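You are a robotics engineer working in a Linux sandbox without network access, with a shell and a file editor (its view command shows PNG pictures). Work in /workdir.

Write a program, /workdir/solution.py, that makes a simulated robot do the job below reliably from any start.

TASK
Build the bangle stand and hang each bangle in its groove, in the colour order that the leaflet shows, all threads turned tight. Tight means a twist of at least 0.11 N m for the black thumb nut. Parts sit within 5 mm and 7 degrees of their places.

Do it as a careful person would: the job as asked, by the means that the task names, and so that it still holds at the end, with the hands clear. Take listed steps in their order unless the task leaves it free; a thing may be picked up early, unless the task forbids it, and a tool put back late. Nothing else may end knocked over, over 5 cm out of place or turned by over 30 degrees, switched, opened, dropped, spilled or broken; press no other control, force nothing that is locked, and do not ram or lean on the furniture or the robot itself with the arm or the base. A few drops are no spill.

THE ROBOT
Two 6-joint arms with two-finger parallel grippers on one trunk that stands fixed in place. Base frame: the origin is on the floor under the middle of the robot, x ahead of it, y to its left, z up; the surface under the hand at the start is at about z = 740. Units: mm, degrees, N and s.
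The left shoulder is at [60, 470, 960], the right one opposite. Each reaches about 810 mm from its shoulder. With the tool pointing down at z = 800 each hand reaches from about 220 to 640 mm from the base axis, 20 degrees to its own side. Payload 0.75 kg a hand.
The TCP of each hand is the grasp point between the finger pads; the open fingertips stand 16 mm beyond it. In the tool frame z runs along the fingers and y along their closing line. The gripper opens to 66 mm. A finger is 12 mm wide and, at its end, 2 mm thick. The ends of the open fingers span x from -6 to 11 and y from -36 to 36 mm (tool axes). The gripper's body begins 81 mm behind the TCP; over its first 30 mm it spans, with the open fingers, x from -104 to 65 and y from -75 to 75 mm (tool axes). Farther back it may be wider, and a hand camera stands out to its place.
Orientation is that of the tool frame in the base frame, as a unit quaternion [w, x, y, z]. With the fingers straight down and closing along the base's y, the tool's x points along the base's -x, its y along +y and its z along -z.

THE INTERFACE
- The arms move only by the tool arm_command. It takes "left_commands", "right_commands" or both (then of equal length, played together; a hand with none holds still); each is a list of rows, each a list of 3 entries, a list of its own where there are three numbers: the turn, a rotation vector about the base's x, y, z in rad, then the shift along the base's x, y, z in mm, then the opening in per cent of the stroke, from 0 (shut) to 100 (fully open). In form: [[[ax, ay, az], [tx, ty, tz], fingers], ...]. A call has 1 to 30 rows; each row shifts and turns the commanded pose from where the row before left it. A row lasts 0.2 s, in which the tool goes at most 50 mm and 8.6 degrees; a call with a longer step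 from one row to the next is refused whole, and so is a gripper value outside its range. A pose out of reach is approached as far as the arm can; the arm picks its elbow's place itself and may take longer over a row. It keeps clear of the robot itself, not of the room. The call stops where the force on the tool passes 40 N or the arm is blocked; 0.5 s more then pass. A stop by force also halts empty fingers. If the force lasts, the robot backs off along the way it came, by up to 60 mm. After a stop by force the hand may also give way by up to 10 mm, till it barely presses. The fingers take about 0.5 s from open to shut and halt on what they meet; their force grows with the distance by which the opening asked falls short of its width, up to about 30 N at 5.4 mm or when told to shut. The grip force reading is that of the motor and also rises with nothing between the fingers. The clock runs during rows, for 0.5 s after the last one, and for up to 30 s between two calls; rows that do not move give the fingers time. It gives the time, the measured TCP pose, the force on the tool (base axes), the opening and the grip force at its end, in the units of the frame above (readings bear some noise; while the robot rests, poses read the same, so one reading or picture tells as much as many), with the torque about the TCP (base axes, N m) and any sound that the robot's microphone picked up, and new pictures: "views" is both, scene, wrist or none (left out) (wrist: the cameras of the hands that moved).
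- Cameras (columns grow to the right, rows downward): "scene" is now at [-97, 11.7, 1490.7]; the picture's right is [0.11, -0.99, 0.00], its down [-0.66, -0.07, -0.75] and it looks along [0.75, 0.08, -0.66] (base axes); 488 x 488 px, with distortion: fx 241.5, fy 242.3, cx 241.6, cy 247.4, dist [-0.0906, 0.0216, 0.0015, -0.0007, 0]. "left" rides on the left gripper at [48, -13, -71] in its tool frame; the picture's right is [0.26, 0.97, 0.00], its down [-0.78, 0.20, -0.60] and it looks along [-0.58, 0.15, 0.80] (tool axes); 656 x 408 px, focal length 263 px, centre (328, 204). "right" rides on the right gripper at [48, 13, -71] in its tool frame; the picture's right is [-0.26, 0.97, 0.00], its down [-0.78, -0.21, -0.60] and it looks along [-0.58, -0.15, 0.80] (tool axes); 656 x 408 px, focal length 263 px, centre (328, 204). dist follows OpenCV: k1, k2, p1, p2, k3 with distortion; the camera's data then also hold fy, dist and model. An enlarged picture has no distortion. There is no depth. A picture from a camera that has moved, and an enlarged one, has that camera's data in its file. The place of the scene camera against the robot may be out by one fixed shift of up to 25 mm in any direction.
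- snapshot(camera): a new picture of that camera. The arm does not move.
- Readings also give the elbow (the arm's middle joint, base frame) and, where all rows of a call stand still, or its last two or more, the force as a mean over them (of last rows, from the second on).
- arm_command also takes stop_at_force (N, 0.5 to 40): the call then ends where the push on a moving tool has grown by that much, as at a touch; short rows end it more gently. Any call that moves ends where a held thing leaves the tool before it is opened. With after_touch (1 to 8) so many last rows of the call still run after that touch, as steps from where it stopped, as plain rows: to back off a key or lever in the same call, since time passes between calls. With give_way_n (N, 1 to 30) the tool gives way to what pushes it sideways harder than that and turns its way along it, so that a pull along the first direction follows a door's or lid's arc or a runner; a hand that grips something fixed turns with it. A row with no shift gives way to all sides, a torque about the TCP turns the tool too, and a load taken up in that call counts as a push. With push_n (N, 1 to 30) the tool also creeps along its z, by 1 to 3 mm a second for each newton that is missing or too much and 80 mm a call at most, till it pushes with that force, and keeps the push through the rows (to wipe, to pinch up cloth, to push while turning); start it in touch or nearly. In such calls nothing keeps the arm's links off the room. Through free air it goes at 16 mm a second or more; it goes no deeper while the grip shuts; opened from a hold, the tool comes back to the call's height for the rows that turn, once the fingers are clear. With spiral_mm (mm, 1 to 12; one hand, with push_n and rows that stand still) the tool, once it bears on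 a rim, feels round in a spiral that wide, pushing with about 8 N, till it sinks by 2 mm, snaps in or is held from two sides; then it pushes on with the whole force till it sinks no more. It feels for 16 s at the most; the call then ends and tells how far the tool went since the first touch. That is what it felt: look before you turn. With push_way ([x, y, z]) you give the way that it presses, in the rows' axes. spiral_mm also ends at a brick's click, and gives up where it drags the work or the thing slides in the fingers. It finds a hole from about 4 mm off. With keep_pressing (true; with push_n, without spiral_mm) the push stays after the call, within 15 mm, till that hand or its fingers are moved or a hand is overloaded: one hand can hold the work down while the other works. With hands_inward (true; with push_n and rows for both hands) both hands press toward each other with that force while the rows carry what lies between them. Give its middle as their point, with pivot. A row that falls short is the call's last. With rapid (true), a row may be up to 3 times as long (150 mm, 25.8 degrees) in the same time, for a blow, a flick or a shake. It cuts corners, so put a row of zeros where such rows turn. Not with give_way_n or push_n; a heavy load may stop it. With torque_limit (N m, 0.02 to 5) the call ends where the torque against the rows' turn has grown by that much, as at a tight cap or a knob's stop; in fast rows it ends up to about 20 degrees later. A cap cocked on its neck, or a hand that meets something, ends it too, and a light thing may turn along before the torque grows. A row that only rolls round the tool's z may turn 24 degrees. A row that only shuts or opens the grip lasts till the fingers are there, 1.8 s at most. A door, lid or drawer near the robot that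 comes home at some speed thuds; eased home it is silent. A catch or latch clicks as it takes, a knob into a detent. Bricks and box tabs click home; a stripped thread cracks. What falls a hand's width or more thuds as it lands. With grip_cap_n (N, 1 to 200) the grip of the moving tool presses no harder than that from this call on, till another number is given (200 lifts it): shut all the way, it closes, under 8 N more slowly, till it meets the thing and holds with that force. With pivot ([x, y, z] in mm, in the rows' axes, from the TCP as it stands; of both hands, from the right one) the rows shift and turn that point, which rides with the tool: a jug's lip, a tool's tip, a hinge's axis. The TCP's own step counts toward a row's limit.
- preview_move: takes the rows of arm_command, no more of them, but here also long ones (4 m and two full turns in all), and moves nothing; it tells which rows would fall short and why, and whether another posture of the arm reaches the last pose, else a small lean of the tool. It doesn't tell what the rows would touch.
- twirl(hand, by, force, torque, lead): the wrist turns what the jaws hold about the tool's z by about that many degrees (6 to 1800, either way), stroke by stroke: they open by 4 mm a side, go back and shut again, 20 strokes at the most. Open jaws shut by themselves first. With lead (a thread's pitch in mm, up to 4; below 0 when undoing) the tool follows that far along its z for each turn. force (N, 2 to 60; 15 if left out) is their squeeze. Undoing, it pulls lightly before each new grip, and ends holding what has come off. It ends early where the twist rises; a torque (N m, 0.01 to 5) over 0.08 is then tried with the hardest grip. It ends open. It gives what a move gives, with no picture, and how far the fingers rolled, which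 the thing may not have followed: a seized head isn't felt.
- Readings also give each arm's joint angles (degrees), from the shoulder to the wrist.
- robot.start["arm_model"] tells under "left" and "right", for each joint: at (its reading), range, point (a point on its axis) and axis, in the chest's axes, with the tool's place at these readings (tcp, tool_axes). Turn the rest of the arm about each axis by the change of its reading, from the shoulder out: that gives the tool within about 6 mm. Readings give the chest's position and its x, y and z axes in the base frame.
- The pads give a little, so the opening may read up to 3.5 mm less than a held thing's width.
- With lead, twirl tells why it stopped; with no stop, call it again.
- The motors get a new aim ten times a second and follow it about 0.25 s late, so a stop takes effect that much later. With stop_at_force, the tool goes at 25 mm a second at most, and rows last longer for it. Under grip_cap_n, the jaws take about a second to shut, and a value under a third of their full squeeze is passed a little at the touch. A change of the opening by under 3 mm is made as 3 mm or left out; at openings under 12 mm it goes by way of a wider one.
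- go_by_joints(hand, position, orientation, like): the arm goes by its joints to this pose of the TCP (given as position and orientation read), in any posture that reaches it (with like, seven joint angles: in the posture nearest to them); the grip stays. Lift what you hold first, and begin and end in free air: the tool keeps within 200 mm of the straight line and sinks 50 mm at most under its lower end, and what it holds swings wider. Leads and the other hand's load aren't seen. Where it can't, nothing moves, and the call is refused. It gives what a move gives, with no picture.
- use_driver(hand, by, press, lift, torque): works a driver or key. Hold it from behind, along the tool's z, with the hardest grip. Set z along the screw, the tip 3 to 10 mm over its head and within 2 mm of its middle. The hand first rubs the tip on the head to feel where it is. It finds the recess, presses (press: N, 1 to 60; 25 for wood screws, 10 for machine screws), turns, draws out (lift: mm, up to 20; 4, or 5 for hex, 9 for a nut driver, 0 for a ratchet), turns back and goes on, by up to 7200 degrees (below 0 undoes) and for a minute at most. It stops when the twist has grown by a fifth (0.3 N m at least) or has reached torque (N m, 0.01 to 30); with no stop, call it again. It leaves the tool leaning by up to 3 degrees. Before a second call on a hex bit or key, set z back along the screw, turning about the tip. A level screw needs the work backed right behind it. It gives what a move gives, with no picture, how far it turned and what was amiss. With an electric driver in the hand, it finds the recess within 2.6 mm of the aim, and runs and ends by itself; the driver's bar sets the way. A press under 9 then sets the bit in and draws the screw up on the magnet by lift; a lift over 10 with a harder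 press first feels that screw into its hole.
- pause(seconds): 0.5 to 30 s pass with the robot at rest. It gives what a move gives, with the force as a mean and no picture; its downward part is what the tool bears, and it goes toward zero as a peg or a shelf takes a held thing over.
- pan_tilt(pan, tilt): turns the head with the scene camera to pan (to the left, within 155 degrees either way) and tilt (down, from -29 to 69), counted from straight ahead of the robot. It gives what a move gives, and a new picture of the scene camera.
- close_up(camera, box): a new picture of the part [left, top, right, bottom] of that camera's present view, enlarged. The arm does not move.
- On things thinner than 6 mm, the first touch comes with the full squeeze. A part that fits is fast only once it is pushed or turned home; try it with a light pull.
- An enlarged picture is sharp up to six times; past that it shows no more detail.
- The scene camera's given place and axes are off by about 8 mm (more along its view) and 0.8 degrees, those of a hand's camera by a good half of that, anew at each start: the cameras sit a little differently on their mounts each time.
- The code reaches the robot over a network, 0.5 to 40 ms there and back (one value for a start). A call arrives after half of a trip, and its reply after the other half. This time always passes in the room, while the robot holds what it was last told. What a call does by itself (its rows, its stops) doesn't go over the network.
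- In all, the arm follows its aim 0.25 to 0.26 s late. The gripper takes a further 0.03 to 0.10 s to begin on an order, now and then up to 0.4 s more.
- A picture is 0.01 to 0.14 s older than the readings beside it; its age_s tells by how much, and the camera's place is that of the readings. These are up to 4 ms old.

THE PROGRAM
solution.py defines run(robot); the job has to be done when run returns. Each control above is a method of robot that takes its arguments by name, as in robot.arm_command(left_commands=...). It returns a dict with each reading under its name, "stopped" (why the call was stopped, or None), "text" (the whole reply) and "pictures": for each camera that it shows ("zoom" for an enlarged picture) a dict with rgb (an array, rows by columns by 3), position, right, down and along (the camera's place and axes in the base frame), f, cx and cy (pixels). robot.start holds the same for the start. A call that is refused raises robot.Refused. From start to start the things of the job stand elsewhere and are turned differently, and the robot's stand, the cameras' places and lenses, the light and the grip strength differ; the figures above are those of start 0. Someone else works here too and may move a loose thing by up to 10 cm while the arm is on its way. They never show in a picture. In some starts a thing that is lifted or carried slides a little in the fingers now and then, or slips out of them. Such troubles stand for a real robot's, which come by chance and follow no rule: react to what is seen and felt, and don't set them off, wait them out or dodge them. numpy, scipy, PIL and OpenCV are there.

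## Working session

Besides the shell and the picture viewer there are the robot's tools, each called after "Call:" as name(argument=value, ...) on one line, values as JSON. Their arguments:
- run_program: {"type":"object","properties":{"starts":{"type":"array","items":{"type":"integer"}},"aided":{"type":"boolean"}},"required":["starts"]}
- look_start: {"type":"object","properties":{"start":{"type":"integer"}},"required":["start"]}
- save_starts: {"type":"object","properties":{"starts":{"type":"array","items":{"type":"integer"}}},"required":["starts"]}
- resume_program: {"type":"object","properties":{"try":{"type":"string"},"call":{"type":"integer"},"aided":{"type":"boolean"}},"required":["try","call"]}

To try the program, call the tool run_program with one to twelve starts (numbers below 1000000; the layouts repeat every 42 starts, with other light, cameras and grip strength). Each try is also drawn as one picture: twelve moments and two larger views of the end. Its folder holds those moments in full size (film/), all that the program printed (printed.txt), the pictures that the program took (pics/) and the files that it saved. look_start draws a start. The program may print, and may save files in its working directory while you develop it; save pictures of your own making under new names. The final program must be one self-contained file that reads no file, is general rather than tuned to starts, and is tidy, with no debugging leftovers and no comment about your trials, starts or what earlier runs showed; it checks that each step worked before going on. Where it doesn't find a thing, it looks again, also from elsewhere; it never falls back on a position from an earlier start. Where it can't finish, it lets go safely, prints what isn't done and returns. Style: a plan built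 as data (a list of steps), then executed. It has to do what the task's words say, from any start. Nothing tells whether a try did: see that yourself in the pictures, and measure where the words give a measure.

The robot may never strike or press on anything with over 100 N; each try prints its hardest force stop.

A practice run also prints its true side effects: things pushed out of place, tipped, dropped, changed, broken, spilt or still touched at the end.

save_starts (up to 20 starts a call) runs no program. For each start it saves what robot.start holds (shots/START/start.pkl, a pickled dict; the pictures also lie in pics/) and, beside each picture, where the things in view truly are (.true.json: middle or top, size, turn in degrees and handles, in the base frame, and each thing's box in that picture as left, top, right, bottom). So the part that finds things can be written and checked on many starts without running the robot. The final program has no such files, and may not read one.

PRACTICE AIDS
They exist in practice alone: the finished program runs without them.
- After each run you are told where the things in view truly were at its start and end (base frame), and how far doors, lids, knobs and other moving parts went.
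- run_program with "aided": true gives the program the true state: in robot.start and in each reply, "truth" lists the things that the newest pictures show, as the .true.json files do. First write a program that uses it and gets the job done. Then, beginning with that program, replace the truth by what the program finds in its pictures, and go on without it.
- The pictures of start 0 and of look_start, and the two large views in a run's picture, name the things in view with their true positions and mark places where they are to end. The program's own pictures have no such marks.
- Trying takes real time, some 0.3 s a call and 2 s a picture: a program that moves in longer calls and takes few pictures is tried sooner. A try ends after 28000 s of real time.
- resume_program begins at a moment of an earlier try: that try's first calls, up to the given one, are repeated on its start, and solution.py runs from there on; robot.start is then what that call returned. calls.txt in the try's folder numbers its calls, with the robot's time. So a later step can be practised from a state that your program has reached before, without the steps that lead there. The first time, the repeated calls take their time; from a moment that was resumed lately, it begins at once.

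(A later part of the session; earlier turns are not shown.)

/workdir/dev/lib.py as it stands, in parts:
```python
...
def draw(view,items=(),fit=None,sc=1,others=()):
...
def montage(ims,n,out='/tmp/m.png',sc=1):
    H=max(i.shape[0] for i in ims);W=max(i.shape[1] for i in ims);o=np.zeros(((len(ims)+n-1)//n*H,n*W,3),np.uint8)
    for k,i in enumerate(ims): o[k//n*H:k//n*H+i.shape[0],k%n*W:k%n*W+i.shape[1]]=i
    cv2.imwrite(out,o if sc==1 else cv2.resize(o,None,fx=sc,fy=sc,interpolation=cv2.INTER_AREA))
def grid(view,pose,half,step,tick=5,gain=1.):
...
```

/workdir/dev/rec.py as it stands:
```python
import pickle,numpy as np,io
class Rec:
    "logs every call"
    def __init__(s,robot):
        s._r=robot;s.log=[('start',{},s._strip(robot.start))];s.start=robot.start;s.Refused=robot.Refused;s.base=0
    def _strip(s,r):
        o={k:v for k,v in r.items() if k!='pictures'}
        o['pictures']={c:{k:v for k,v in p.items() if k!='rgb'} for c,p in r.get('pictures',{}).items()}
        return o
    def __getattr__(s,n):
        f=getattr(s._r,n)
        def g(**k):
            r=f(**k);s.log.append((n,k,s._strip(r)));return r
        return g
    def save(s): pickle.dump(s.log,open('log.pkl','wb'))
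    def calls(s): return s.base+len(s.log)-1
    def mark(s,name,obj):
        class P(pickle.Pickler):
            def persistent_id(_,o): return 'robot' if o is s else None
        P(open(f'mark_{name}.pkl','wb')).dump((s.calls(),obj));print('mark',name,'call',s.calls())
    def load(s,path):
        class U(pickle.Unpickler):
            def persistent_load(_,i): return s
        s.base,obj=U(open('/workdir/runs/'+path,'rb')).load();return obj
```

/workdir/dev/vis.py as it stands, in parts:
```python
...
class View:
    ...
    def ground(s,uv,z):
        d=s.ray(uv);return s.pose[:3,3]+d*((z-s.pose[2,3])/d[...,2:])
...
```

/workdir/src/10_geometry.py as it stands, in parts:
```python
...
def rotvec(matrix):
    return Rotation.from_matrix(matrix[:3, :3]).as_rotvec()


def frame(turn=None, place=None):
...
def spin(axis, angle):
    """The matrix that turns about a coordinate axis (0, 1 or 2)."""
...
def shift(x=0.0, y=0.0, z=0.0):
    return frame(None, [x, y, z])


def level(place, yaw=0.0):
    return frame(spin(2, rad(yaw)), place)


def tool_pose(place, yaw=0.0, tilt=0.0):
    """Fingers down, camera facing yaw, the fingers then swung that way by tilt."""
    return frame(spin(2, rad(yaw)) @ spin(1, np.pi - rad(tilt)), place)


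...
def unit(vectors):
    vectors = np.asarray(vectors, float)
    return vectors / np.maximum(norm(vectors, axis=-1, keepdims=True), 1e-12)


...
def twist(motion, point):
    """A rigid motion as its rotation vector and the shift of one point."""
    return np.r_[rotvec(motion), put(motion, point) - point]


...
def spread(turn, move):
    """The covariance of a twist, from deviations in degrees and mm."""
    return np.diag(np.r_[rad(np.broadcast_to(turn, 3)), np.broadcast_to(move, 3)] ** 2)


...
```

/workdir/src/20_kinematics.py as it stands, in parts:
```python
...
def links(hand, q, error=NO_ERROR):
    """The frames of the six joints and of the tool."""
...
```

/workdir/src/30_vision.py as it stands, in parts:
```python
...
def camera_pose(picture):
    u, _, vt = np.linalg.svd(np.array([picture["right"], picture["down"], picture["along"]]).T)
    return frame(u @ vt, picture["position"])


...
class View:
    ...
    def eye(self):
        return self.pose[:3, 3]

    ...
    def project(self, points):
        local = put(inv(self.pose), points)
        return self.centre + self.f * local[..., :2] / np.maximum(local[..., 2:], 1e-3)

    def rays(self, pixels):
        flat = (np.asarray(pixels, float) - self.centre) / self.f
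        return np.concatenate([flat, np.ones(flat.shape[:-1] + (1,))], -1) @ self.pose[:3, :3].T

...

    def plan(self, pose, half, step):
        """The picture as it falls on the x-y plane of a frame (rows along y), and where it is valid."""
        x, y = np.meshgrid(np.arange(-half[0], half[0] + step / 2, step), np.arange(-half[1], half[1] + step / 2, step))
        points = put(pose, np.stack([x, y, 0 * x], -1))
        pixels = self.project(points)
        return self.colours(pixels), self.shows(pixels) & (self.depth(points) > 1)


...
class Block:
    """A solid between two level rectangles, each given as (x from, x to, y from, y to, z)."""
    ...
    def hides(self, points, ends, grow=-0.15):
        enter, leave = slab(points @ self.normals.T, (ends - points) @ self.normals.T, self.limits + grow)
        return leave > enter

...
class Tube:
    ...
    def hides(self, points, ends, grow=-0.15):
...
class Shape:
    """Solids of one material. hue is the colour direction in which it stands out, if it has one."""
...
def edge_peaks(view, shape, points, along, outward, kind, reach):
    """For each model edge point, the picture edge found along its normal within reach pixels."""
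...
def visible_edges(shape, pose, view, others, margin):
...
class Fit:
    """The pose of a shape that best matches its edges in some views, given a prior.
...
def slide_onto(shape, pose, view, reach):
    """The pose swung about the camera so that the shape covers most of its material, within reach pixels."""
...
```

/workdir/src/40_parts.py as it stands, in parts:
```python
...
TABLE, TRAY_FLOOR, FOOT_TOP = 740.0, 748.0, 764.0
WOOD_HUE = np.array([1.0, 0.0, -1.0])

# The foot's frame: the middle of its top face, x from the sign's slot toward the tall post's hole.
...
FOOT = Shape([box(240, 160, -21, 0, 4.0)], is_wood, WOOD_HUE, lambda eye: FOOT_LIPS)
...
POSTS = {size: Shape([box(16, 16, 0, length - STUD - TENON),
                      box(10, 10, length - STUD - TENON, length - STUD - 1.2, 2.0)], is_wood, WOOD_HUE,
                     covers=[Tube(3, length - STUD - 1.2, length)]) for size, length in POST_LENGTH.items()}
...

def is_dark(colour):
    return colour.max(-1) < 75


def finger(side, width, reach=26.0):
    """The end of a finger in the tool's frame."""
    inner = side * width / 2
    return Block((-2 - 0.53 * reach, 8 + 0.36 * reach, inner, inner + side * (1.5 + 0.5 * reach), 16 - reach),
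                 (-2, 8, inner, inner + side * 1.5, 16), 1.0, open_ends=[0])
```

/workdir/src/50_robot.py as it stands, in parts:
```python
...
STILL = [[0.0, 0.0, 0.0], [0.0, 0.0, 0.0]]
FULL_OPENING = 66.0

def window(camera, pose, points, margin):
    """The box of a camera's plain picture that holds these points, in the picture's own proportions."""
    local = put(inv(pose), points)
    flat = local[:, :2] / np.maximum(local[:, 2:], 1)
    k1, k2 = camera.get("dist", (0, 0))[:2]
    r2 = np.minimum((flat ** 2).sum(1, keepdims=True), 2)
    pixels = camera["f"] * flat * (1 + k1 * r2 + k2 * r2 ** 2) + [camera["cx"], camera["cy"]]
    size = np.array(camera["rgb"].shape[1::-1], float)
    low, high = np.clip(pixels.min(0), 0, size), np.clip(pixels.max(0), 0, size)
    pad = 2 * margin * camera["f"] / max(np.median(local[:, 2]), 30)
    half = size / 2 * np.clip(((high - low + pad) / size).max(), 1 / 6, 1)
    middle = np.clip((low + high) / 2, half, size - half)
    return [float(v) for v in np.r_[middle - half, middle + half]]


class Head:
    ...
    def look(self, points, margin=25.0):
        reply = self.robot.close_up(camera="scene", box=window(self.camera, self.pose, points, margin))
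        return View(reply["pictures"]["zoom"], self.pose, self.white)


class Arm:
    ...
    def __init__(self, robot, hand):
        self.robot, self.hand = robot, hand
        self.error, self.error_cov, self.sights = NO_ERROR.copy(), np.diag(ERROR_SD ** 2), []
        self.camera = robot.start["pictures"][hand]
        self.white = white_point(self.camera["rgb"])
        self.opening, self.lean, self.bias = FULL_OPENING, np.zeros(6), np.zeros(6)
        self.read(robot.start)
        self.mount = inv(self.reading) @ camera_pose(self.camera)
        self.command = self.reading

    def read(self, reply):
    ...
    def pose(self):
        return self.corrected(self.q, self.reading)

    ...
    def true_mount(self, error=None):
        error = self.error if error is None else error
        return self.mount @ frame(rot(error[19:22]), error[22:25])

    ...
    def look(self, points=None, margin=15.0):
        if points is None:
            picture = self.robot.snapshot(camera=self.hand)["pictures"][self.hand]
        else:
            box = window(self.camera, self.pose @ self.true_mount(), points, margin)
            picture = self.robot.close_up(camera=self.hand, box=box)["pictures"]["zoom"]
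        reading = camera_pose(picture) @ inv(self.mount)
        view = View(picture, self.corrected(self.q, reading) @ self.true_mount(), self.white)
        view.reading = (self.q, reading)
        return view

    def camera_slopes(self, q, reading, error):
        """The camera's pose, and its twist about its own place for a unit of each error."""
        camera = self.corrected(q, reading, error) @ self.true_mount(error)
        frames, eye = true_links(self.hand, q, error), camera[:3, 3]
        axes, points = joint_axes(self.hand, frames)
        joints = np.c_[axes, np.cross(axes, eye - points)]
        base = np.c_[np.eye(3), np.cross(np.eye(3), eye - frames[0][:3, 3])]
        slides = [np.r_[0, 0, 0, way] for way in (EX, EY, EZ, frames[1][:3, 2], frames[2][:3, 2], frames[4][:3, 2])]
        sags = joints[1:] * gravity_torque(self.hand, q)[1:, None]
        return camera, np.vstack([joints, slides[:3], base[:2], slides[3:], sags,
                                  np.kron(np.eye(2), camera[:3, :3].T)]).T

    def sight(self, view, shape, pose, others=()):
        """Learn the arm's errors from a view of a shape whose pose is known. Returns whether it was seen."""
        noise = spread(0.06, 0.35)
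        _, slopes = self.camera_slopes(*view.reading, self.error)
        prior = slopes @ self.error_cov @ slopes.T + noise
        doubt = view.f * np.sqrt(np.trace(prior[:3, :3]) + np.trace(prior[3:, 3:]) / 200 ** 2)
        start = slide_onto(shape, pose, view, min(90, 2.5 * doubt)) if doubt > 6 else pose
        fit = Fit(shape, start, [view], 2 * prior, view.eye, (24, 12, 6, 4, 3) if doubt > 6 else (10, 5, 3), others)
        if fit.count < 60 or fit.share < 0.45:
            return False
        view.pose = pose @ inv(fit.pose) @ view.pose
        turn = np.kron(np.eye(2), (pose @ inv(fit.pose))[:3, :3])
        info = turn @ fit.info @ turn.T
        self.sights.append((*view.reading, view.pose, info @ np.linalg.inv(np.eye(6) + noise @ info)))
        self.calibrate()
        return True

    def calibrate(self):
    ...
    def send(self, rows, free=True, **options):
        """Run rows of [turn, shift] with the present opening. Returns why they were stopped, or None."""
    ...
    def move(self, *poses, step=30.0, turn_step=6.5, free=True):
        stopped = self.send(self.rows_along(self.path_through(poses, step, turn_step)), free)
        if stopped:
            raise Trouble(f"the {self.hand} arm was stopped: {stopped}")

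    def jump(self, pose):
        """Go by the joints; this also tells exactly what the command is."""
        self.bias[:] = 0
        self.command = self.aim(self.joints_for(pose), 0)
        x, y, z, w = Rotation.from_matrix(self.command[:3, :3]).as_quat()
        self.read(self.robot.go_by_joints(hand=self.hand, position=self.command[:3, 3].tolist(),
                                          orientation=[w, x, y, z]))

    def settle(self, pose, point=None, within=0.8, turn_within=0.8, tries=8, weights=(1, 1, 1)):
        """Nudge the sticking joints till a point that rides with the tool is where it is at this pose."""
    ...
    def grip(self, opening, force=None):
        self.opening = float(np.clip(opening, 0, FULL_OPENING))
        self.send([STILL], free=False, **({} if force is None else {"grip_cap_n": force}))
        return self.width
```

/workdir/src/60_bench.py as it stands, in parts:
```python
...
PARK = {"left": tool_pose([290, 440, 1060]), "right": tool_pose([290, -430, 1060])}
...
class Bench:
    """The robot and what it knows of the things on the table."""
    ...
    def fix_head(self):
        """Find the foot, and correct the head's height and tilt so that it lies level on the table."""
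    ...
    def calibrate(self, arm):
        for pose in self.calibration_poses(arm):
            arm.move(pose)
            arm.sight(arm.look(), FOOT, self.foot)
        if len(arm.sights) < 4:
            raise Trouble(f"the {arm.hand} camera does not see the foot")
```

View /tmp/m1.png

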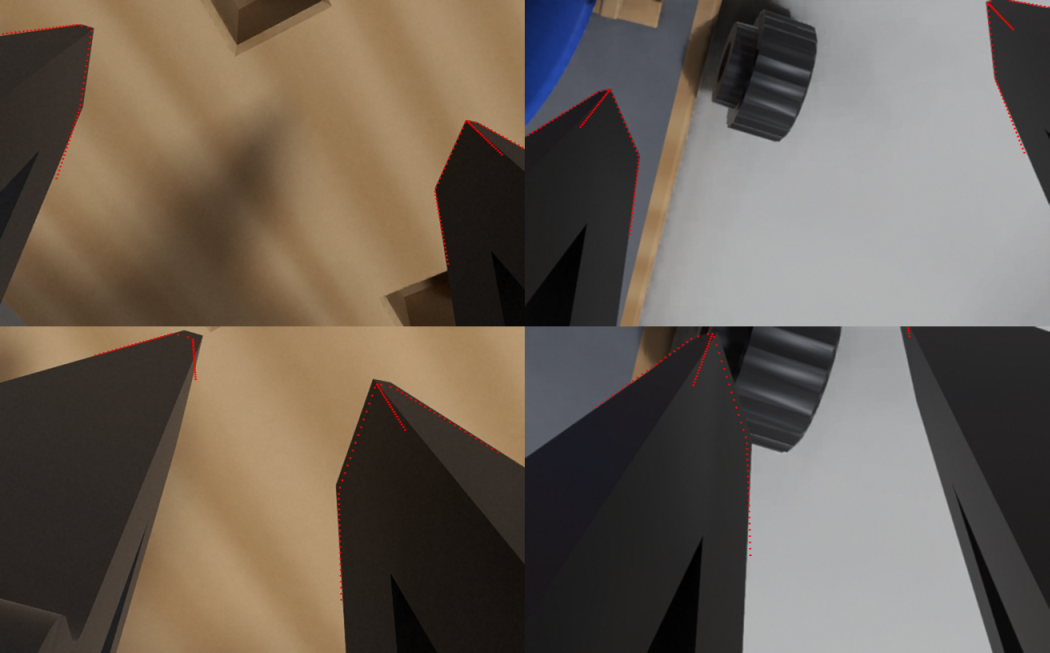

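```bash
cd /workdir; cat > /tmp/a.py <<'E'
import sys,pickle; sys.path.insert(0,'/workdir/dev')
from lib import *
V=pickle.load(open('runs/011_start0/views.pkl','rb'))
for k in V: V[k].pose=inv(V[k].tool)@V[k].pose
C={('left','lA'):{66:(90,58),45:(117,35),14:(254,11)},('left','lB'):{66:(85,134),45:(104,134)},('left','rA'):{66:(600,184),45:(583,150),14:(467,66)},('left','rB'):{66:(568,245),45:(544,236),14:(420,199)},
('right','lA'):{66:(81,155),45:(108,112),14:(239,7)},('right','lB'):{66:(111,214),45:(144,195),14:(284,147)},('right','rA'):{66:(595,36),45:(577,3)},('right','rB'):{66:(597,108),45:(587,98),14:(490,92)}}
for (h,n),d in C.items():
    s=-1 if n[0]=='l' else 1;A=np.zeros((3,3));b=np.zeros(3)
    for w,u in d.items():
        v=V[h,w];r=unit(v.rays(u));P=np.eye(3)-np.outer(r,r);A+=P;b+=P@(v.eye-s*v.width/2*EY)
    X=np.linalg.solve(A,b);print(h,n,X,[ (V[h,w].project(X+s*V[h,w].width/2*EY)-u).round(1) for w,u in d.items()])
print(V['left',66].eye,V['right',66].eye,V['left',66].mount[:3,3],V['right',66].mount[:3,3])
E
python /tmp/a.py
```

```text
left lA [ 8.16  1.02 17.65] [array([-0. , -1.9]), array([ 0.8, -0.9]), array([-1.4,  4.8])]
left lB [-2.19  1.14 17.98] [array([ 0.1, -0.4]), array([-0.1,  0.5])]
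left rA [ 7.79  0.93 18.34] [array([ 0.5, -1.3]), array([-0. , -0.4]), array([-0.8,  3.4])]
left rB [-2.1   0.87 18.13] [array([ 0.2, -0.5]), array([ 0.2, -1. ]), array([-0.6,  2.6])]
right lA [10.51  3.98 19.48] [array([ 0.2, -0.2]), array([-0.5,  0.1]), array([0.4, 0.2])]
right lB [ 0.6   3.93 19.35] [array([0.7, 2. ]), array([-0.3,  1.4]), array([-0.9, -6.3])]
right rA [ 8.98  4.18 22.07] [array([-0.1, -0.8]), array([0.2, 1.1])]
right rB [-0.15  3.63 20.74] [array([ 0.5, -0.7]), array([-1.4, -0.3]), array([1.1, 1.7])]
[ 47.53 -13.13 -73.18] [ 51.7   15.15 -68.12] [ 46.79 -12.69 -70.6 ] [ 47.53  11.35 -70.47]
```

```bash
cd /workdir; cat > /tmp/a.py <<'E'
import sys,pickle; sys.path.insert(0,'/workdir/dev')
from lib import *
V=pickle.load(open('runs/011_start0/views.pkl','rb'))
for k,v in V.items(): print(k,(inv(v.tool)@v.pose)[:3,3],deg(rotvec(inv(v.tool)@v.pose)),v.centre,v.f)
class R: pass
for s in range(8):
    r=R();r.start=pickle.load(open(f'shots/{s}/start.pkl','rb'))
    print(s,*[np.r_[Arm(r,h).mount[:3,3],deg(rotvec(Arm(r,h).mount))] for h in('left','right')])
E
python /tmp/a.py
```

```text
('left', 66) [ 47.53 -13.13 -73.18] [-31.26 -23.92  72.46] [332.5 291. ] 789.6
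('left', 45) [ 47.52 -13.15 -73.38] [-31.2  -23.82  72.48] [324.1 318.8] 1060.4
('left', 28) [ 48.06 -12.71 -73.48] [-31.2  -23.84  72.46] [315.5 361.2] 1465.9
('left', 14) [ 47.9  -13.08 -73.52] [-31.18 -23.81  72.49] [310.7 372.6] 1577.1
('right', 66) [ 51.7   15.15 -68.12] [-24.62 -33.02 100.84] [320.7 231.5] 775.4
('right', 45) [ 51.91  15.52 -68.51] [-24.55 -33.09 100.81] [329.1 238.8] 1041.8
('right', 28) [ 51.9   15.66 -68.49] [-24.58 -33.13 100.8 ] [337.3 250.5] 1438.5
('right', 14) [ 51.93  15.62 -68.65] [-24.51 -33.11 100.82] [342.2 254.5] 1578.1
0 [ 46.79 -12.69 -70.6  -31.2  -23.99  72.45] [ 47.53  11.35 -70.47 -25.69 -33.38 100.86]
1 [ 46.95 -12.99 -70.75 -31.22 -24.    72.45] [ 48.31  11.37 -70.45 -25.71 -33.37 100.88]
2 [ 47.92 -13.75 -70.44 -31.18 -24.05  72.46] [ 49.42  12.39 -70.24 -25.72 -33.5  100.81]
3 [ 48.63 -11.93 -70.64 -31.28 -23.99  72.36] [ 47.42  13.62 -70.4  -25.73 -33.43 100.83]
4 [ 46.99 -12.98 -70.64 -31.01 -23.96  72.3 ] [ 48.45  11.04 -70.31 -25.61 -33.41 100.73]
5 [ 49.01 -12.01 -70.79 -31.12 -24.    72.34] [ 47.33  13.52 -70.89 -25.72 -33.34 100.78]
6 [ 48.22 -13.92 -70.61 -31.18 -23.97  72.39] [ 49.72  12.67 -70.58 -25.73 -33.34 100.79]
7 [ 47.5  -11.61 -70.64 -31.12 -23.99  72.46] [ 46.68  12.14 -70.28 -25.7  -33.39 100.85]
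```

```bash
cd /workdir; cat > /tmp/a.py <<'E'
import sys,pickle; sys.path.insert(0,'/workdir/dev')
from lib import *
Lg=pickle.load(open('runs/011_start0/log.pkl','rb'))
last=None
for n,k,r in Lg:
    if 'left_position' in r: last=r
    if n=='start' or k.get('camera') in('left','right'):
        h=k.get('camera','left');p=list(r['pictures'].values())[0] if n!='start' else r['pictures']['left']
        w,x,y,z=last[h+'_orientation'];q=rad(np.delete(last[h+'_joint angles'],2));told=frame(Rotation.from_quat([x,y,z,w]).as_matrix(),last[h+'_position'])
        fk=links(h,q)[-1];m=inv(told)@camera_pose(p)
        print(n[:5],h[0],m[:3,3],deg(rotvec(m)),'fk',(inv(fk)@camera_pose(p))[:3,3],p.get('age_s'),last is r)
print(p['position'],p['right'],last['left_position'],last['left_orientation'],last['left_joint angles'])
E
python /tmp/a.py
```

```text
start l [ 46.78 -12.71 -70.6 ] [-31.21 -23.97  72.44] fk [ 46.85 -12.78 -70.61] 0.043 True
snaps l [ 47.14 -12.05 -70.32] [-31.21 -23.93  72.47] fk [ 46.98 -12.12 -70.22] 0.029 False
snaps l [ 48.57 -11.67 -70.94] [-31.1  -23.92  72.48] fk [ 48.55 -11.7  -70.82] 0.041 False
snaps l [ 48.42 -11.56 -70.84] [-31.16 -23.94  72.35] fk [ 47.98 -11.81 -70.66] 0.023 False
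snaps l [ 47.47 -11.77 -70.61] [-31.18 -23.94  72.38] fk [ 47.52 -11.87 -70.59] 0.021 False
snaps l [ 46.72 -12.73 -71.49] [-31.16 -23.84  72.45] fk [ 47.01 -13.08 -71.45] 0.033 False
snaps l [ 46.8  -12.99 -70.6 ] [-31.35 -23.95  72.46] fk [ 46.86 -12.97 -70.19] 0.014 False
snaps l [ 47.04 -11.9  -70.88] [-31.13 -23.91  72.5 ] fk [ 46.91 -11.96 -70.58] 0.027 False
close l [ 47.11 -11.99 -70.56] [-31.18 -23.99  72.48] fk [ 46.91 -12.32 -70.68] 0.028 False
close l [ 47.07 -12.06 -70.76] [-31.14 -23.84  72.49] fk [ 47.29 -12.23 -70.97] 0.028 False
close l [ 47.61 -11.59 -70.87] [-31.12 -23.88  72.47] fk [ 47.37 -12.11 -71.04] 0.029 False
close l [ 47.54 -11.95 -70.85] [-31.14 -23.92  72.48] fk [ 47.46 -12.34 -70.57] 0.039 False
snaps r [ 48.48  11.46 -70.36] [-25.82 -33.34 100.8 ] fk [ 48.52  11.97 -70.3 ] 0.022 False
snaps r [ 47.81  11.4  -70.21] [-25.7  -33.45 100.87] fk [ 47.47  11.5  -70.38] 0.045 False
snaps r [ 49.18  11.51 -70.99] [-25.81 -33.25 100.83] fk [ 49.12  12.   -70.95] 0.044 False
snaps r [ 49.76  13.32 -70.91] [-25.82 -33.44 100.75] fk [ 48.98  13.31 -71.24] 0.028 False
snaps r [ 48.98  12.5  -70.56] [-25.63 -33.35 100.84] fk [ 49.14  12.07 -70.68] 0.038 False
close r [ 48.57  11.08 -70.33] [-25.73 -33.24 100.82] fk [ 48.7   11.32 -70.06] 0.038 False
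close r [ 48.87  11.54 -70.64] [-25.7  -33.42 100.78] fk [ 49.01  11.24 -70.33] 0.038 False
close r [ 48.85  11.69 -70.64] [-25.72 -33.46 100.8 ] fk [ 48.72  11.33 -70.35] 0.015 False
close r [ 48.79  11.68 -70.86] [-25.57 -33.41 100.85] fk [ 48.78  11.23 -70.55] 0.016 False
[ 363.1 -132.   885.2] [-0.47  0.88  0.02] [447.5, 112.8, 862.5] [0.063, 0.362, 0.929, -0.056] [41.3, 34.4, 0.0, 78.0, 4.1, 58.7, -3.1]
```

```bash
cd /workdir; python - <<'E'
s=open('src/50_robot.py').read()
s=s.replace('''        self.mount = inv(self.reading) @ camera_pose(self.camera)
''','''        self.mount = frame((inv(self.reading) @ camera_pose(self.camera))[:3, :3], [47.8, 12.8 * SIDE[hand], -70.7])
        self.camera_offset = camera_pose(self.camera)[:3, 3] - (self.reading @ self.mount)[:3, 3]
''').replace("reading = camera_pose(picture) @ inv(self.mount)","reading = frame(None, -self.camera_offset) @ camera_pose(picture) @ inv(self.mount)")
open('src/50_robot.py','w').write(s)
E
cat > /tmp/a.py <<'E'
import sys,pickle; sys.path.insert(0,'/workdir/dev')
from lib import *
V=pickle.load(open('runs/011_start0/views.pkl','rb'))
M={h:inv(V[h,45].tool)@V[h,45].pose for h in('left','right')}
for k in V: V[k].pose=M[k[0]]
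C={('left','lA'):{66:(90,58),45:(117,35),14:(254,11)},('left','lB'):{66:(85,134),45:(104,134)},('left','rA'):{66:(600,184),45:(583,150),14:(467,66)},('left','rB'):{66:(568,245),45:(544,236),14:(420,199)},
('right','lA'):{66:(81,155),45:(108,112),14:(239,7)},('right','lB'):{66:(111,214),45:(144,195),14:(284,147)},('right','rA'):{66:(595,36),45:(577,3)},('right','rB'):{66:(597,108),45:(587,98),14:(490,92)}}
for (h,n),d in C.items():
    s=-1 if n[0]=='l' else 1;A=np.zeros((3,3));b=np.zeros(3)
    for w,u in d.items():
        v=V[h,w];r=unit(v.rays(u));P=np.eye(3)-np.outer(r,r);A+=P;b+=P@(v.eye-s*v.width/2*EY)
    X=np.linalg.solve(A,b);print(h,n,X,[ (V[h,w].project(X+s*V[h,w].width/2*EY)-u).round(1) for w,u in d.items()])
E
python /tmp/a.py
```

```text
left lA [ 8.    0.98 17.83] [array([-0.1, -0.3]), array([ 0.5, -0.2]), array([-0.5,  0.9])]
left lB [-2.12  1.14 17.96] [array([-0.,  0.]), array([ 0., -0.])]
left rA [ 8.04  0.66 17.59] [array([ 0. , -0.1]), array([-0.1,  0.3]), array([ 0.1, -0.3])]
left rB [-1.77  0.61 17.39] [array([-0.2,  0.6]), array([ 0.2, -0.4]), array([ 0.1, -0.6])]
right lA [10.5   3.97 19.53] [array([ 0.2, -0.2]), array([-0.5,  0. ]), array([0.4, 0.3])]
right lB [ 0.55  3.92 19.42] [array([0.6, 1.7]), array([-0.2,  1.4]), array([-0.8, -5.9])]
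right rA [10.29  3.84 19.34] [array([-0.1, -0.6]), array([0.1, 0.8])]
right rB [ 0.49  3.63 19.67] [array([-0.1, -0.5]), array([-0.1, -0.7]), array([0.4, 2. ])]
```

```bash
cd /workdir; cat > /tmp/a.py <<'E'
import sys,pickle; sys.path.insert(0,'/workdir/dev')
from lib import *
from scipy.optimize import least_squares
V=pickle.load(open('runs/011_start0/views.pkl','rb'))
M={h:inv(V[h,45].tool)@V[h,45].pose for h in('left','right')}
for k in V: V[k].pose=M[k[0]]
def shp(p,w,reach=16):
    xa,xb,sa,sb,t,st,d=p
    return Shape([Block((xa-sa*reach,xb+sb*reach,s*(w/2+d),s*(w/2+d+t+st*reach),16-reach),(xa,xb,s*(w/2+d),s*(w/2+d+t),16),.7,[0]) for s in(-1,1)],lambda c:c.max(-1)<75,np.array([-1,-1,-1.])/2)
p=np.array([-2,8,.53,.36,1.5,.5,0.])
keys=[k for k in V if k[0]=='left']+[('right',45),('right',66)]
T={'left':shift(0,.85,1.7),'right':shift(2.4,3.85,3.5)}
for reach in(12,12,6,6,4,4):
    obs=[]
    for k in keys:
        v=V[k];sh=shp(p,v.width);P=T[k[0]];rows=visible_edges(sh,P,v,(),0);rows=rows[rows[:,9]==0]
        R=P[:3,:3].T;fo,n,g=edge_peaks(v,sh,put(P,rows[:,:3]),rows[:,3:6]@R,rows[:,6:9]@R,rows[:,9].astype(int),reach)
        obs.append((k,rows[g,:3],fo[g],n[g],p.copy()))
    def warp(X,p0,p1,w):
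        h=16-X[:,2];s=np.sign(X[:,1])
        def lim(p): return p[0]-p[2]*h,p[1]+p[3]*h,w/2+p[6],w/2+p[6]+p[4]+p[5]*h
        a,b=lim(p0),lim(p1)
        return np.c_[b[0]+(X[:,0]-a[0])/(a[1]-a[0])*(b[1]-b[0]),s*(b[2]+(np.abs(X[:,1])-a[2])/(a[3]-a[2])*(b[3]-b[2])),X[:,2]]
    def res(z):
        out=[]
        for k,X,fo,n,p0 in obs:
            t=z[7:13] if k[0]=='left' else z[13:19];P=frame(rot(t[:3]),t[3:])
            out.append(((fo-V[k].project(put(P,warp(X,p0,z[:7],V[k].width))))*n).sum(1))
        return np.r_[np.concatenate(out),z[7:10]/rad(.2),z[10:13]/[.01,4,4],z[13:16]/rad(.2),z[16:19]/4,(z[3]-.36)/.005]
    z0=np.r_[p,rotvec(T['left']),T['left'][:3,3],rotvec(T['right']),T['right'][:3,3]]
    r=least_squares(res,z0,loss='soft_l1',f_scale=max(.5,reach/8));z=r.x;p=z[:7];T={'left':frame(rot(z[7:10]),z[10:13]),'right':frame(rot(z[13:16]),z[16:19])}
    print(reach,p,deg(z[7:10]),z[10:13],deg(z[13:16]),z[16:19],np.median(np.abs(r.fun)))
V2=pickle.load(open('runs/010_start0/views.pkl','rb'))[0]
ims=[draw(V[k],[(shp(p,V[k].width),T[k[0]])]) for k in(('left',14),('right',14))]
for w in(66,30):
    v=V2[f'own{w}'];v.pose=M['left'];v.image*=1.6;ims.append(draw(v,[(shp(p,v.width,45),T['left'])]))
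montage(ims,2,'/tmp/m1.png',.9)
E
python /tmp/a.py
```

```text
12 [-1.96  7.65  0.06  0.24  1.64 -0.05 -0.02] [-0.1   0.48  0.09] [-0.    0.81  2.4 ] [ 0.76 -0.07  0.59] [2.73 4.09 3.9 ] 0.5332855954055693
12 [-2.9   7.23  0.11  0.23  1.91 -0.07  0.15] [-0.69  1.19 -0.07] [-0.    0.7   3.09] [ 0.93 -0.04  0.67] [3.   4.06 4.62] 1.0928744994573107
6 [-2.68  7.49  0.12  0.2   1.94 -0.07  0.16] [-0.56 -0.05 -0.02] [-0.    0.75  3.1 ] [1.06 0.7  0.64] [2.51 4.09 4.64] 0.9202225223450506
6 [-2.68  7.47  0.12  0.21  1.94 -0.07  0.17] [-0.51 -0.07  0.04] [-0.    0.77  3.14] [1.12 0.98 0.66] [2.4  4.11 4.68] 0.9059679707548698
4 [-2.62  7.51  0.12  0.2   1.95 -0.06  0.14] [-0.45 -0.07  0.06] [-0.    0.78  3.03] [1.08 0.99 0.65] [2.37 4.11 4.59] 0.7462046036136527
4 [-2.6   7.53  0.12  0.21  1.95 -0.07  0.13] [-0.41 -0.08  0.08] [-0.    0.79  3.  ] [1.1  0.92 0.64] [2.38 4.11 4.57] 0.7209976788710888
```

View /tmp/m1.png

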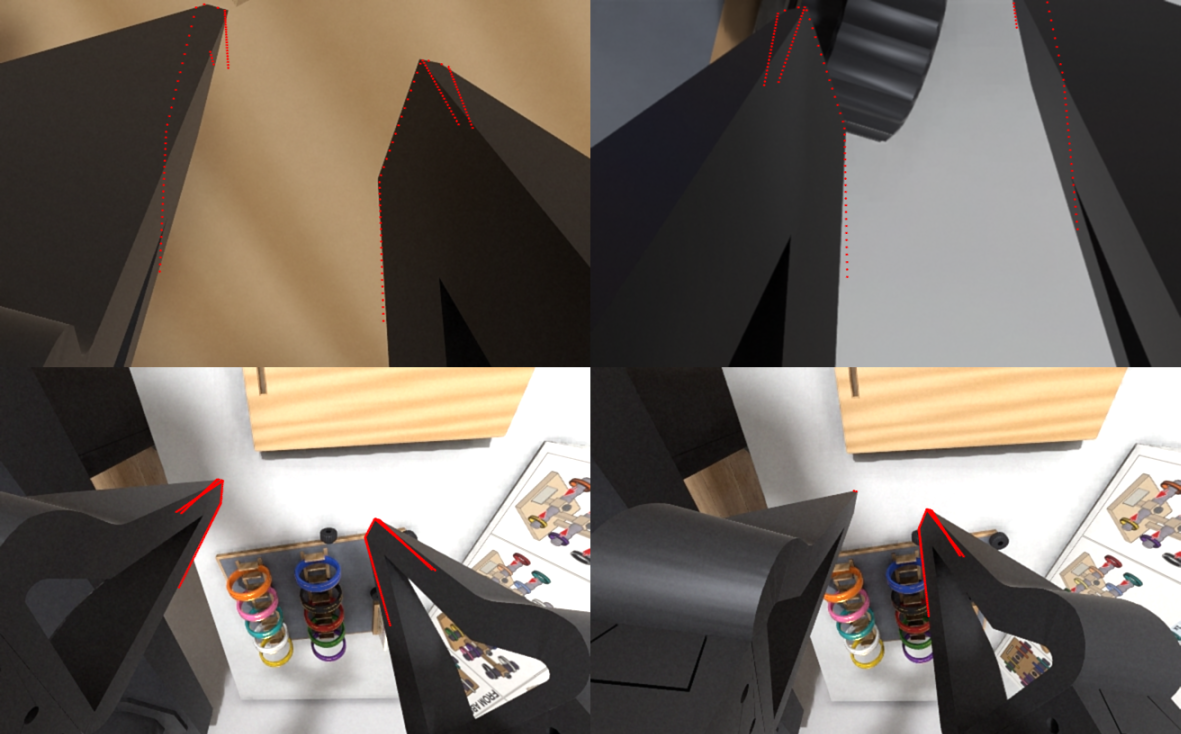

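```bash
cd /workdir; cat > /tmp/a.py <<'E'
import sys,pickle; sys.path.insert(0,'/workdir/dev')
from lib import *
V=pickle.load(open('runs/011_start0/views.pkl','rb'))
M=shift(0,-.85,-1.7)@inv(V['left',45].tool)@V['left',45].pose
v=pickle.load(open('runs/010_start0/views.pkl','rb'))[0]['own66'];v.pose=M
ims=[grid(v,shift(0,s*33,-20)@frame(spin(0,np.pi/2)),(40,42),.16,5,2.2) for s in(-1,1)]
montage(ims,2,'/tmp/m1.png')
v=V['left',45];v.pose=M
for s,us in((1,[(583,150),(544,236),(568,407),(655,235)]),(-1,[(117,35),(104,134),(0,375),(0,125)])):
    r=v.rays(np.array(us,float));print(v.eye+r*((s*22.5-v.eye[1])/r[:,1:2]))
for s,us in((1,[(597,152),(655,188)]),(-1,[(103,31),(0,48)])):
    r=v.rays(np.array(us,float));n=np.array([1,0,.36]);print(v.eye+r*((8+.36*16-v.eye@n)/(r@n))[:,None]-[0,s*22.5,0])
E
python /tmp/a.py
```

```text
[[ 7.86 22.5  16.38]
 [-2.16 22.5  16.3 ]
 [-6.31 22.5  -5.32]
 [11.53 22.5  -4.64]]
[[  7.55 -22.5   17.11]
 [ -3.87 -22.5   19.48]
 [  2.06 -22.5  -24.55]
 [ 23.09 -22.5  -31.5 ]]
[[ 7.18  2.18 18.28]
 [15.61 -2.08 -5.14]]
[[  7.58  -1.28  17.16]
 [ 19.94  -3.18 -17.17]]
```

View /tmp/m1.png

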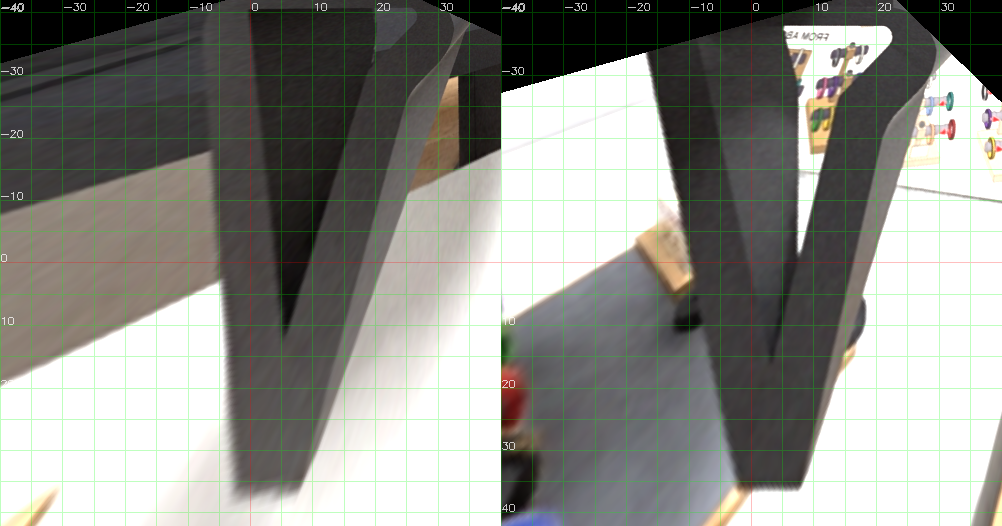

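```bash
cd /workdir; cat > /tmp/a.py <<'E'
import sys,pickle; sys.path.insert(0,'/workdir/dev')
from lib import *
from scipy.optimize import least_squares
V=pickle.load(open('runs/011_start0/views.pkl','rb'))
M={h:inv(V[h,45].tool)@V[h,45].pose for h in('left','right')}
for k in V: V[k].pose=M[k[0]]
def shp(p,w,reach=16):
    xa,xb,sa,sb,t,st,d=p
    return Shape([Block((xa-sa*reach,xb+sb*reach,s*(w/2+d*reach),s*(w/2+t+st*reach),16-reach),(xa,xb,s*(w/2),s*(w/2+t),16),.7,[0]) for s in(-1,1)],lambda c:c.max(-1)<75,np.array([-1,-1,-1.])/2)
p=np.array([-2,8,.35,.2,1.5,.5,0.1])
keys=[k for k in V if k[0]=='left']+[('right',45),('right',66)]
T={'left':shift(0,.85,1.7),'right':shift(2.4,3.85,3.5)}
for reach in(12,12,6,6,4,4):
    obs=[]
    for k in keys:
        v=V[k];sh=shp(p,v.width);P=T[k[0]];rows=visible_edges(sh,P,v,(),0);rows=rows[rows[:,9]==0]
        R=P[:3,:3].T;fo,n,g=edge_peaks(v,sh,put(P,rows[:,:3]),rows[:,3:6]@R,rows[:,6:9]@R,rows[:,9].astype(int),reach)
        obs.append((k,rows[g,:3],fo[g],n[g],p.copy()))
    def warp(X,p0,p1,w):
        h=16-X[:,2];s=np.sign(X[:,1])
        def lim(p): return p[0]-p[2]*h,p[1]+p[3]*h,w/2+p[6]*h,w/2+p[4]+p[5]*h
        a,b=lim(p0),lim(p1)
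        return np.c_[b[0]+(X[:,0]-a[0])/(a[1]-a[0])*(b[1]-b[0]),s*(b[2]+(np.abs(X[:,1])-a[2])/(a[3]-a[2])*(b[3]-b[2])),X[:,2]]
    def res(z):
        out=[]
        for k,X,fo,n,p0 in obs:
            t=z[7:13] if k[0]=='left' else z[13:19];P=frame(rot(t[:3]),t[3:])
            out.append(((fo-V[k].project(put(P,warp(X,p0,z[:7],V[k].width))))*n).sum(1))
        return np.r_[np.concatenate(out),z[7:10]/rad(.2),z[10:13]/[.01,4,4],z[13:16]/rad(.2),z[16:19]/4]
    z0=np.r_[p,rotvec(T['left']),T['left'][:3,3],rotvec(T['right']),T['right'][:3,3]]
    r=least_squares(res,z0,loss='soft_l1',f_scale=max(.5,reach/8));z=r.x;p=z[:7];T={'left':frame(rot(z[7:10]),z[10:13]),'right':frame(rot(z[13:16]),z[16:19])}
    print(reach,p.round(3).tolist(),deg(z[7:10]),z[10:13],deg(z[13:16]),z[16:19],np.median(np.abs(r.fun)))
V2=pickle.load(open('runs/010_start0/views.pkl','rb'))[0]
ims=[draw(V[k],[(shp(p,V[k].width),T[k[0]])]) for k in(('left',14),('right',14))]
for w in(66,30):
    v=V2[f'own{w}'];v.pose=M['left'];v.image*=1.6;ims.append(draw(v,[(shp(p,v.width,55),T['left'])]))
montage(ims,2,'/tmp/m1.png',.9)
E
python /tmp/a.py
```

```text
12 [-2.372, 7.737, 0.32, 0.197, 1.554, 0.429, 0.083] [-0.29 -0.18 -0.12] [-0.    0.83  2.58] [0.23 0.17 0.4 ] [2.57 3.82 3.96] 0.21835801691283074
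12 [-2.369, 7.731, 0.32, 0.197, 1.551, 0.436, 0.084] [-0.29 -0.17 -0.12] [-0.    0.83  2.59] [0.22 0.18 0.39] [2.58 3.81 3.96] 0.1957762512395763
6 [-2.356, 7.737, 0.32, 0.198, 1.569, 0.434, 0.083] [-0.3  -0.17 -0.12] [-0.    0.83  2.57] [0.26 0.19 0.42] [2.56 3.83 3.96] 0.2018823016243116
6 [-2.357, 7.738, 0.32, 0.197, 1.568, 0.435, 0.083] [-0.29 -0.17 -0.12] [-0.    0.83  2.57] [0.26 0.19 0.42] [2.56 3.83 3.96] 0.19754193207566256
4 [-2.35, 7.735, 0.322, 0.198, 1.573, 0.434, 0.083] [-0.29 -0.16 -0.11] [-0.    0.84  2.56] [0.28 0.18 0.43] [2.56 3.83 3.97] 0.18678147081448931
4 [-2.35, 7.736, 0.322, 0.198, 1.573, 0.434, 0.083] [-0.29 -0.16 -0.11] [-0.    0.84  2.56] [0.27 0.18 0.43] [2.56 3.83 3.96] 0.18551690396020526
```

View /tmp/m1.png

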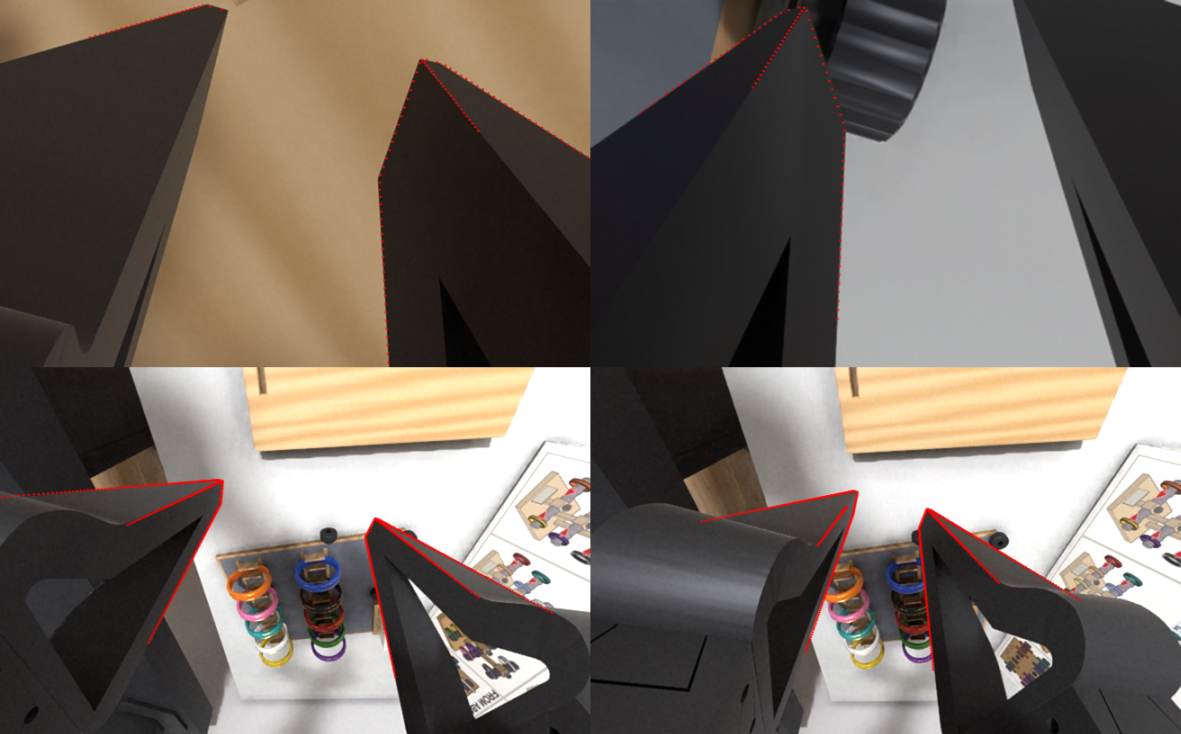

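```bash
cd /workdir; python - <<'E'
s=open('src/40_parts.py').read()
i=s.index("def is_dark")
s=s[:i]+'''def is_dark(colour):
    return colour.max(-1) < 75


def finger(side, width, reach):
    """The last stretch of a finger, in the tool's frame."""
    inner = side * width / 2
    return Block((-2.35 - 0.32 * reach, 7.75 + 0.2 * reach, inner + side * 0.083 * reach,
                  inner + side * (1.6 + 0.435 * reach), FINGERTIP - reach),
                 (-2.35, 7.75, inner, inner + side * 1.6, FINGERTIP), reach / 16, open_ends=[0])


def gripper(width):
    roots = [Block((-24, 28, side * (width / 2 + 4), side * (width / 2 + 28), -81),
                   (-18, 25, side * (width / 2 + 3), side * (width / 2 + 22), -24), 8.0) for side in (-1, 1)]
    return Shape([finger(side, width, 56) for side in (-1, 1)] + roots, is_dark)
'''
s=s.replace('''WOOD_HUE = np.array([1.0, 0.0, -1.0])
''','''WOOD_HUE, DARK_HUE = np.array([1.0, 0.0, -1.0]), np.full(3, -0.5)
FINGERTIP = 16.0
''')
open('src/40_parts.py','w').write(s)

s=open('src/50_robot.py').read()
s=s.replace('''        view.reading = (self.q, reading)
        return view
''','''        view.reading = (self.q, reading)
        view.cover(gripper(self.width), view.pose @ inv(self.true_mount()), 2.0)
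        return view

    def sight_fingers(self):
        """Learn how the camera sits on the hand from views of the fingertips against a light ground."""
        for opening in (30, FULL_OPENING):
            width = self.grip(opening)
            view = self.look(put(self.pose, [[3, -width / 2, 12], [3, width / 2, 12]]), 14)
            view.pose, view.blind[:] = self.true_mount(), 0
            tips = Shape([finger(side, width, 18) for side in (-1, 1)], is_dark, DARK_HUE)
            start = slide_onto(tips, np.eye(4), view, 90)
            fit = Fit(tips, start, [view], spread(0.5, 5), view.eye, (24, 12, 6, 3))
            if fit.share > 0.5:
                self.sights.append((None, None, inv(fit.pose) @ view.pose, limited(fit.info, spread(0.15, 0.15))))
                self.calibrate()
''')
s=s.replace('''        """The camera's pose, and its twist about its own place for a unit of each error."""
''','''        """The camera's pose (in the tool's frame, if q is None) and its twist for a unit of each error."""
        if q is None:
            camera = self.true_mount(error)
            return camera, np.c_[np.zeros((6, 19)), np.kron(np.eye(2), camera[:3, :3])]
''')
s=s.replace("view.pose, info @ np.linalg.inv(np.eye(6) + noise @ info)))","view.pose, limited(info, noise)))")
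s=s.replace('''def window(''','''def limited(info, noise):
    """The information that is left of a measurement once noise of this covariance is added."""
    return info @ np.linalg.inv(np.eye(len(info)) + noise @ info)


def window(''')
open('src/50_robot.py','w').write(s)

s=open('src/30_vision.py').read()
s=s.replace('''    def plan(self''','''    def cover(self, shape, pose, grow):
        """Mark as blind what a shape hides."""
        columns, rows = np.meshgrid(np.arange(1.5, self.size[0], 4), np.arange(1.5, self.size[1], 4))
        ends = put(inv(pose), self.eye + 3000 * self.rays(np.stack([columns, rows], -1)))
        hidden = shape.hides(ends, put(inv(pose), self.eye), grow).astype(np.uint8)
        self.blind |= cv2.resize(hidden, tuple(self.size), interpolation=cv2.INTER_NEAREST)

    def plan(self''')
open('src/30_vision.py','w').write(s)
s=open('src/60_bench.py').read()
s=s.replace('''            arm.sight(arm.look(), FOOT, self.foot)
''','''            if not arm.sights:
                arm.sight_fingers()
            arm.sight(arm.look(), FOOT, self.foot)
''').replace("len(arm.sights) < 4","len(arm.sights) < 6")
open('src/60_bench.py','w').write(s)
E
cat > solution.py <<'E'
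import sys,pickle; sys.path.insert(0,'/workdir/dev')
from lib import *
from rec import Rec
def run(robot):
    rb=Rec(robot)
    try: main(rb)
    finally: rb.save()
def save(n,v,items=(),fit=None): cv2.imwrite(n+'.png',draw(v,items,fit))
def show(t,T): print(t,T[:3,3],deg(rotvec(T)))
def main(rb):
    b=Bench(rb)
    for a in(b.left,b.right): a.jump(PARK[a.hand])
    b.fix_head();off=b.foot[:3,3]-[459,92,764]
    for a in(b.left,b.right):
        b.calibrate(a);a.move(PARK[a.hand]);e=a.error
        print(a.hand,len(a.sights),deg(e[:6]),e[6:9],deg(e[9:11]),e[11:14],deg(e[14:22]),e[22:])
        print('   ',np.array([norm(twist(m@inv(c),c[:3,3])[3:]) for q,r,m,i in a.sights for c in [a.camera_slopes(q,r,e)[0]]]))
    rb.mark('cal',b)
    L,R=b.left,b.right
    sh=POSTS['short'];pose=level(np.array([528,290,750])+off,-12)
    G=tool_pose([0,0,52],0,10)@shift(x=-2.7)
    L.grip(44);L.move(shift(-30,0,90)@pose@G);v=L.look(put(pose,sh.corners),25)
    f=Fit(sh,pose,[v,b.head.look(put(pose,sh.corners))],spread([.5,.5,3],[4,4,.3]));save('a',v,[(sh,f.pose)],f);pose=f.pose;show('post',pose)
    L.move(pose@G@shift(z=-30),pose@G);L.settle(pose@G,within=1.5,turn_within=1.5);show('miss',inv(pose@G)@L.pose)
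    print('width',L.grip(0),L.reply['left_gripper_force']);held=inv(L.pose)@pose
    L.move(shift(z=45)@L.pose,step=10,free=False);print(L.width)
    goal=b.foot@shift(x=-64);L.move(shift(z=60)@L.pose,shift(z=70)@goal@inv(held),shift(z=6)@goal@inv(held))
    R.move(tool_pose(goal[:3,3]+[-20,-110,70],80,15))
    def watch(n):
        P=L.pose@held;pts=put(P,sh.corners);vs=[L.look(pts,10),R.look(pts,25),b.head.look(pts)]
        for v in vs[1:]: v.cover(gripper(L.width),L.pose,1.5)
        f=Fit(sh,P,vs,spread(2,2));cv2.imwrite(n+'.png',np.hstack([draw(v,[(sh,f.pose)],f)[:408] for v in vs]));show(n+' in hand change',inv(P)@f.pose);show('   rel goal',inv(goal)@f.pose);print('   ',f.share,f.count);return inv(L.pose)@f.pose
    held=watch('b');rb.mark('above',(b,held,goal))
    print(L.settle(shift(z=4)@goal@inv(held),goal[:3,3],within=.8,turn_within=1,weights=(1,1,.3)));show('rel',inv(goal)@L.pose@held)
    for N in(6,15):
        L.send([STILL]*15,push_n=N,push_way=[0,0,-1]);show('rel',inv(goal)@L.pose@held);print(L.force,L.reply['stopped'],L.reply['text'].split('elbow')[-1][:300])
    held=watch('c')
    L.grip(40);L.move(L.pose@shift(z=-70));R.move(PARK['right']);L.move(PARK['left'])
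    # push the foot from the side
    P=put(b.foot,[-80,100,4]);M=tool_pose(P,0,0);L.grip(0);L.move(shift(z=120)@M,M)
    for i in range(5):
        L.send([[[0,0,0],[0,-4,0]]]*3,free=False);print(L.pose[:3,3],L.force,L.reply['stopped'])
    L.move(shift(0,10,120)@L.pose,PARK['left'])
E
```

```text
(no output)
```

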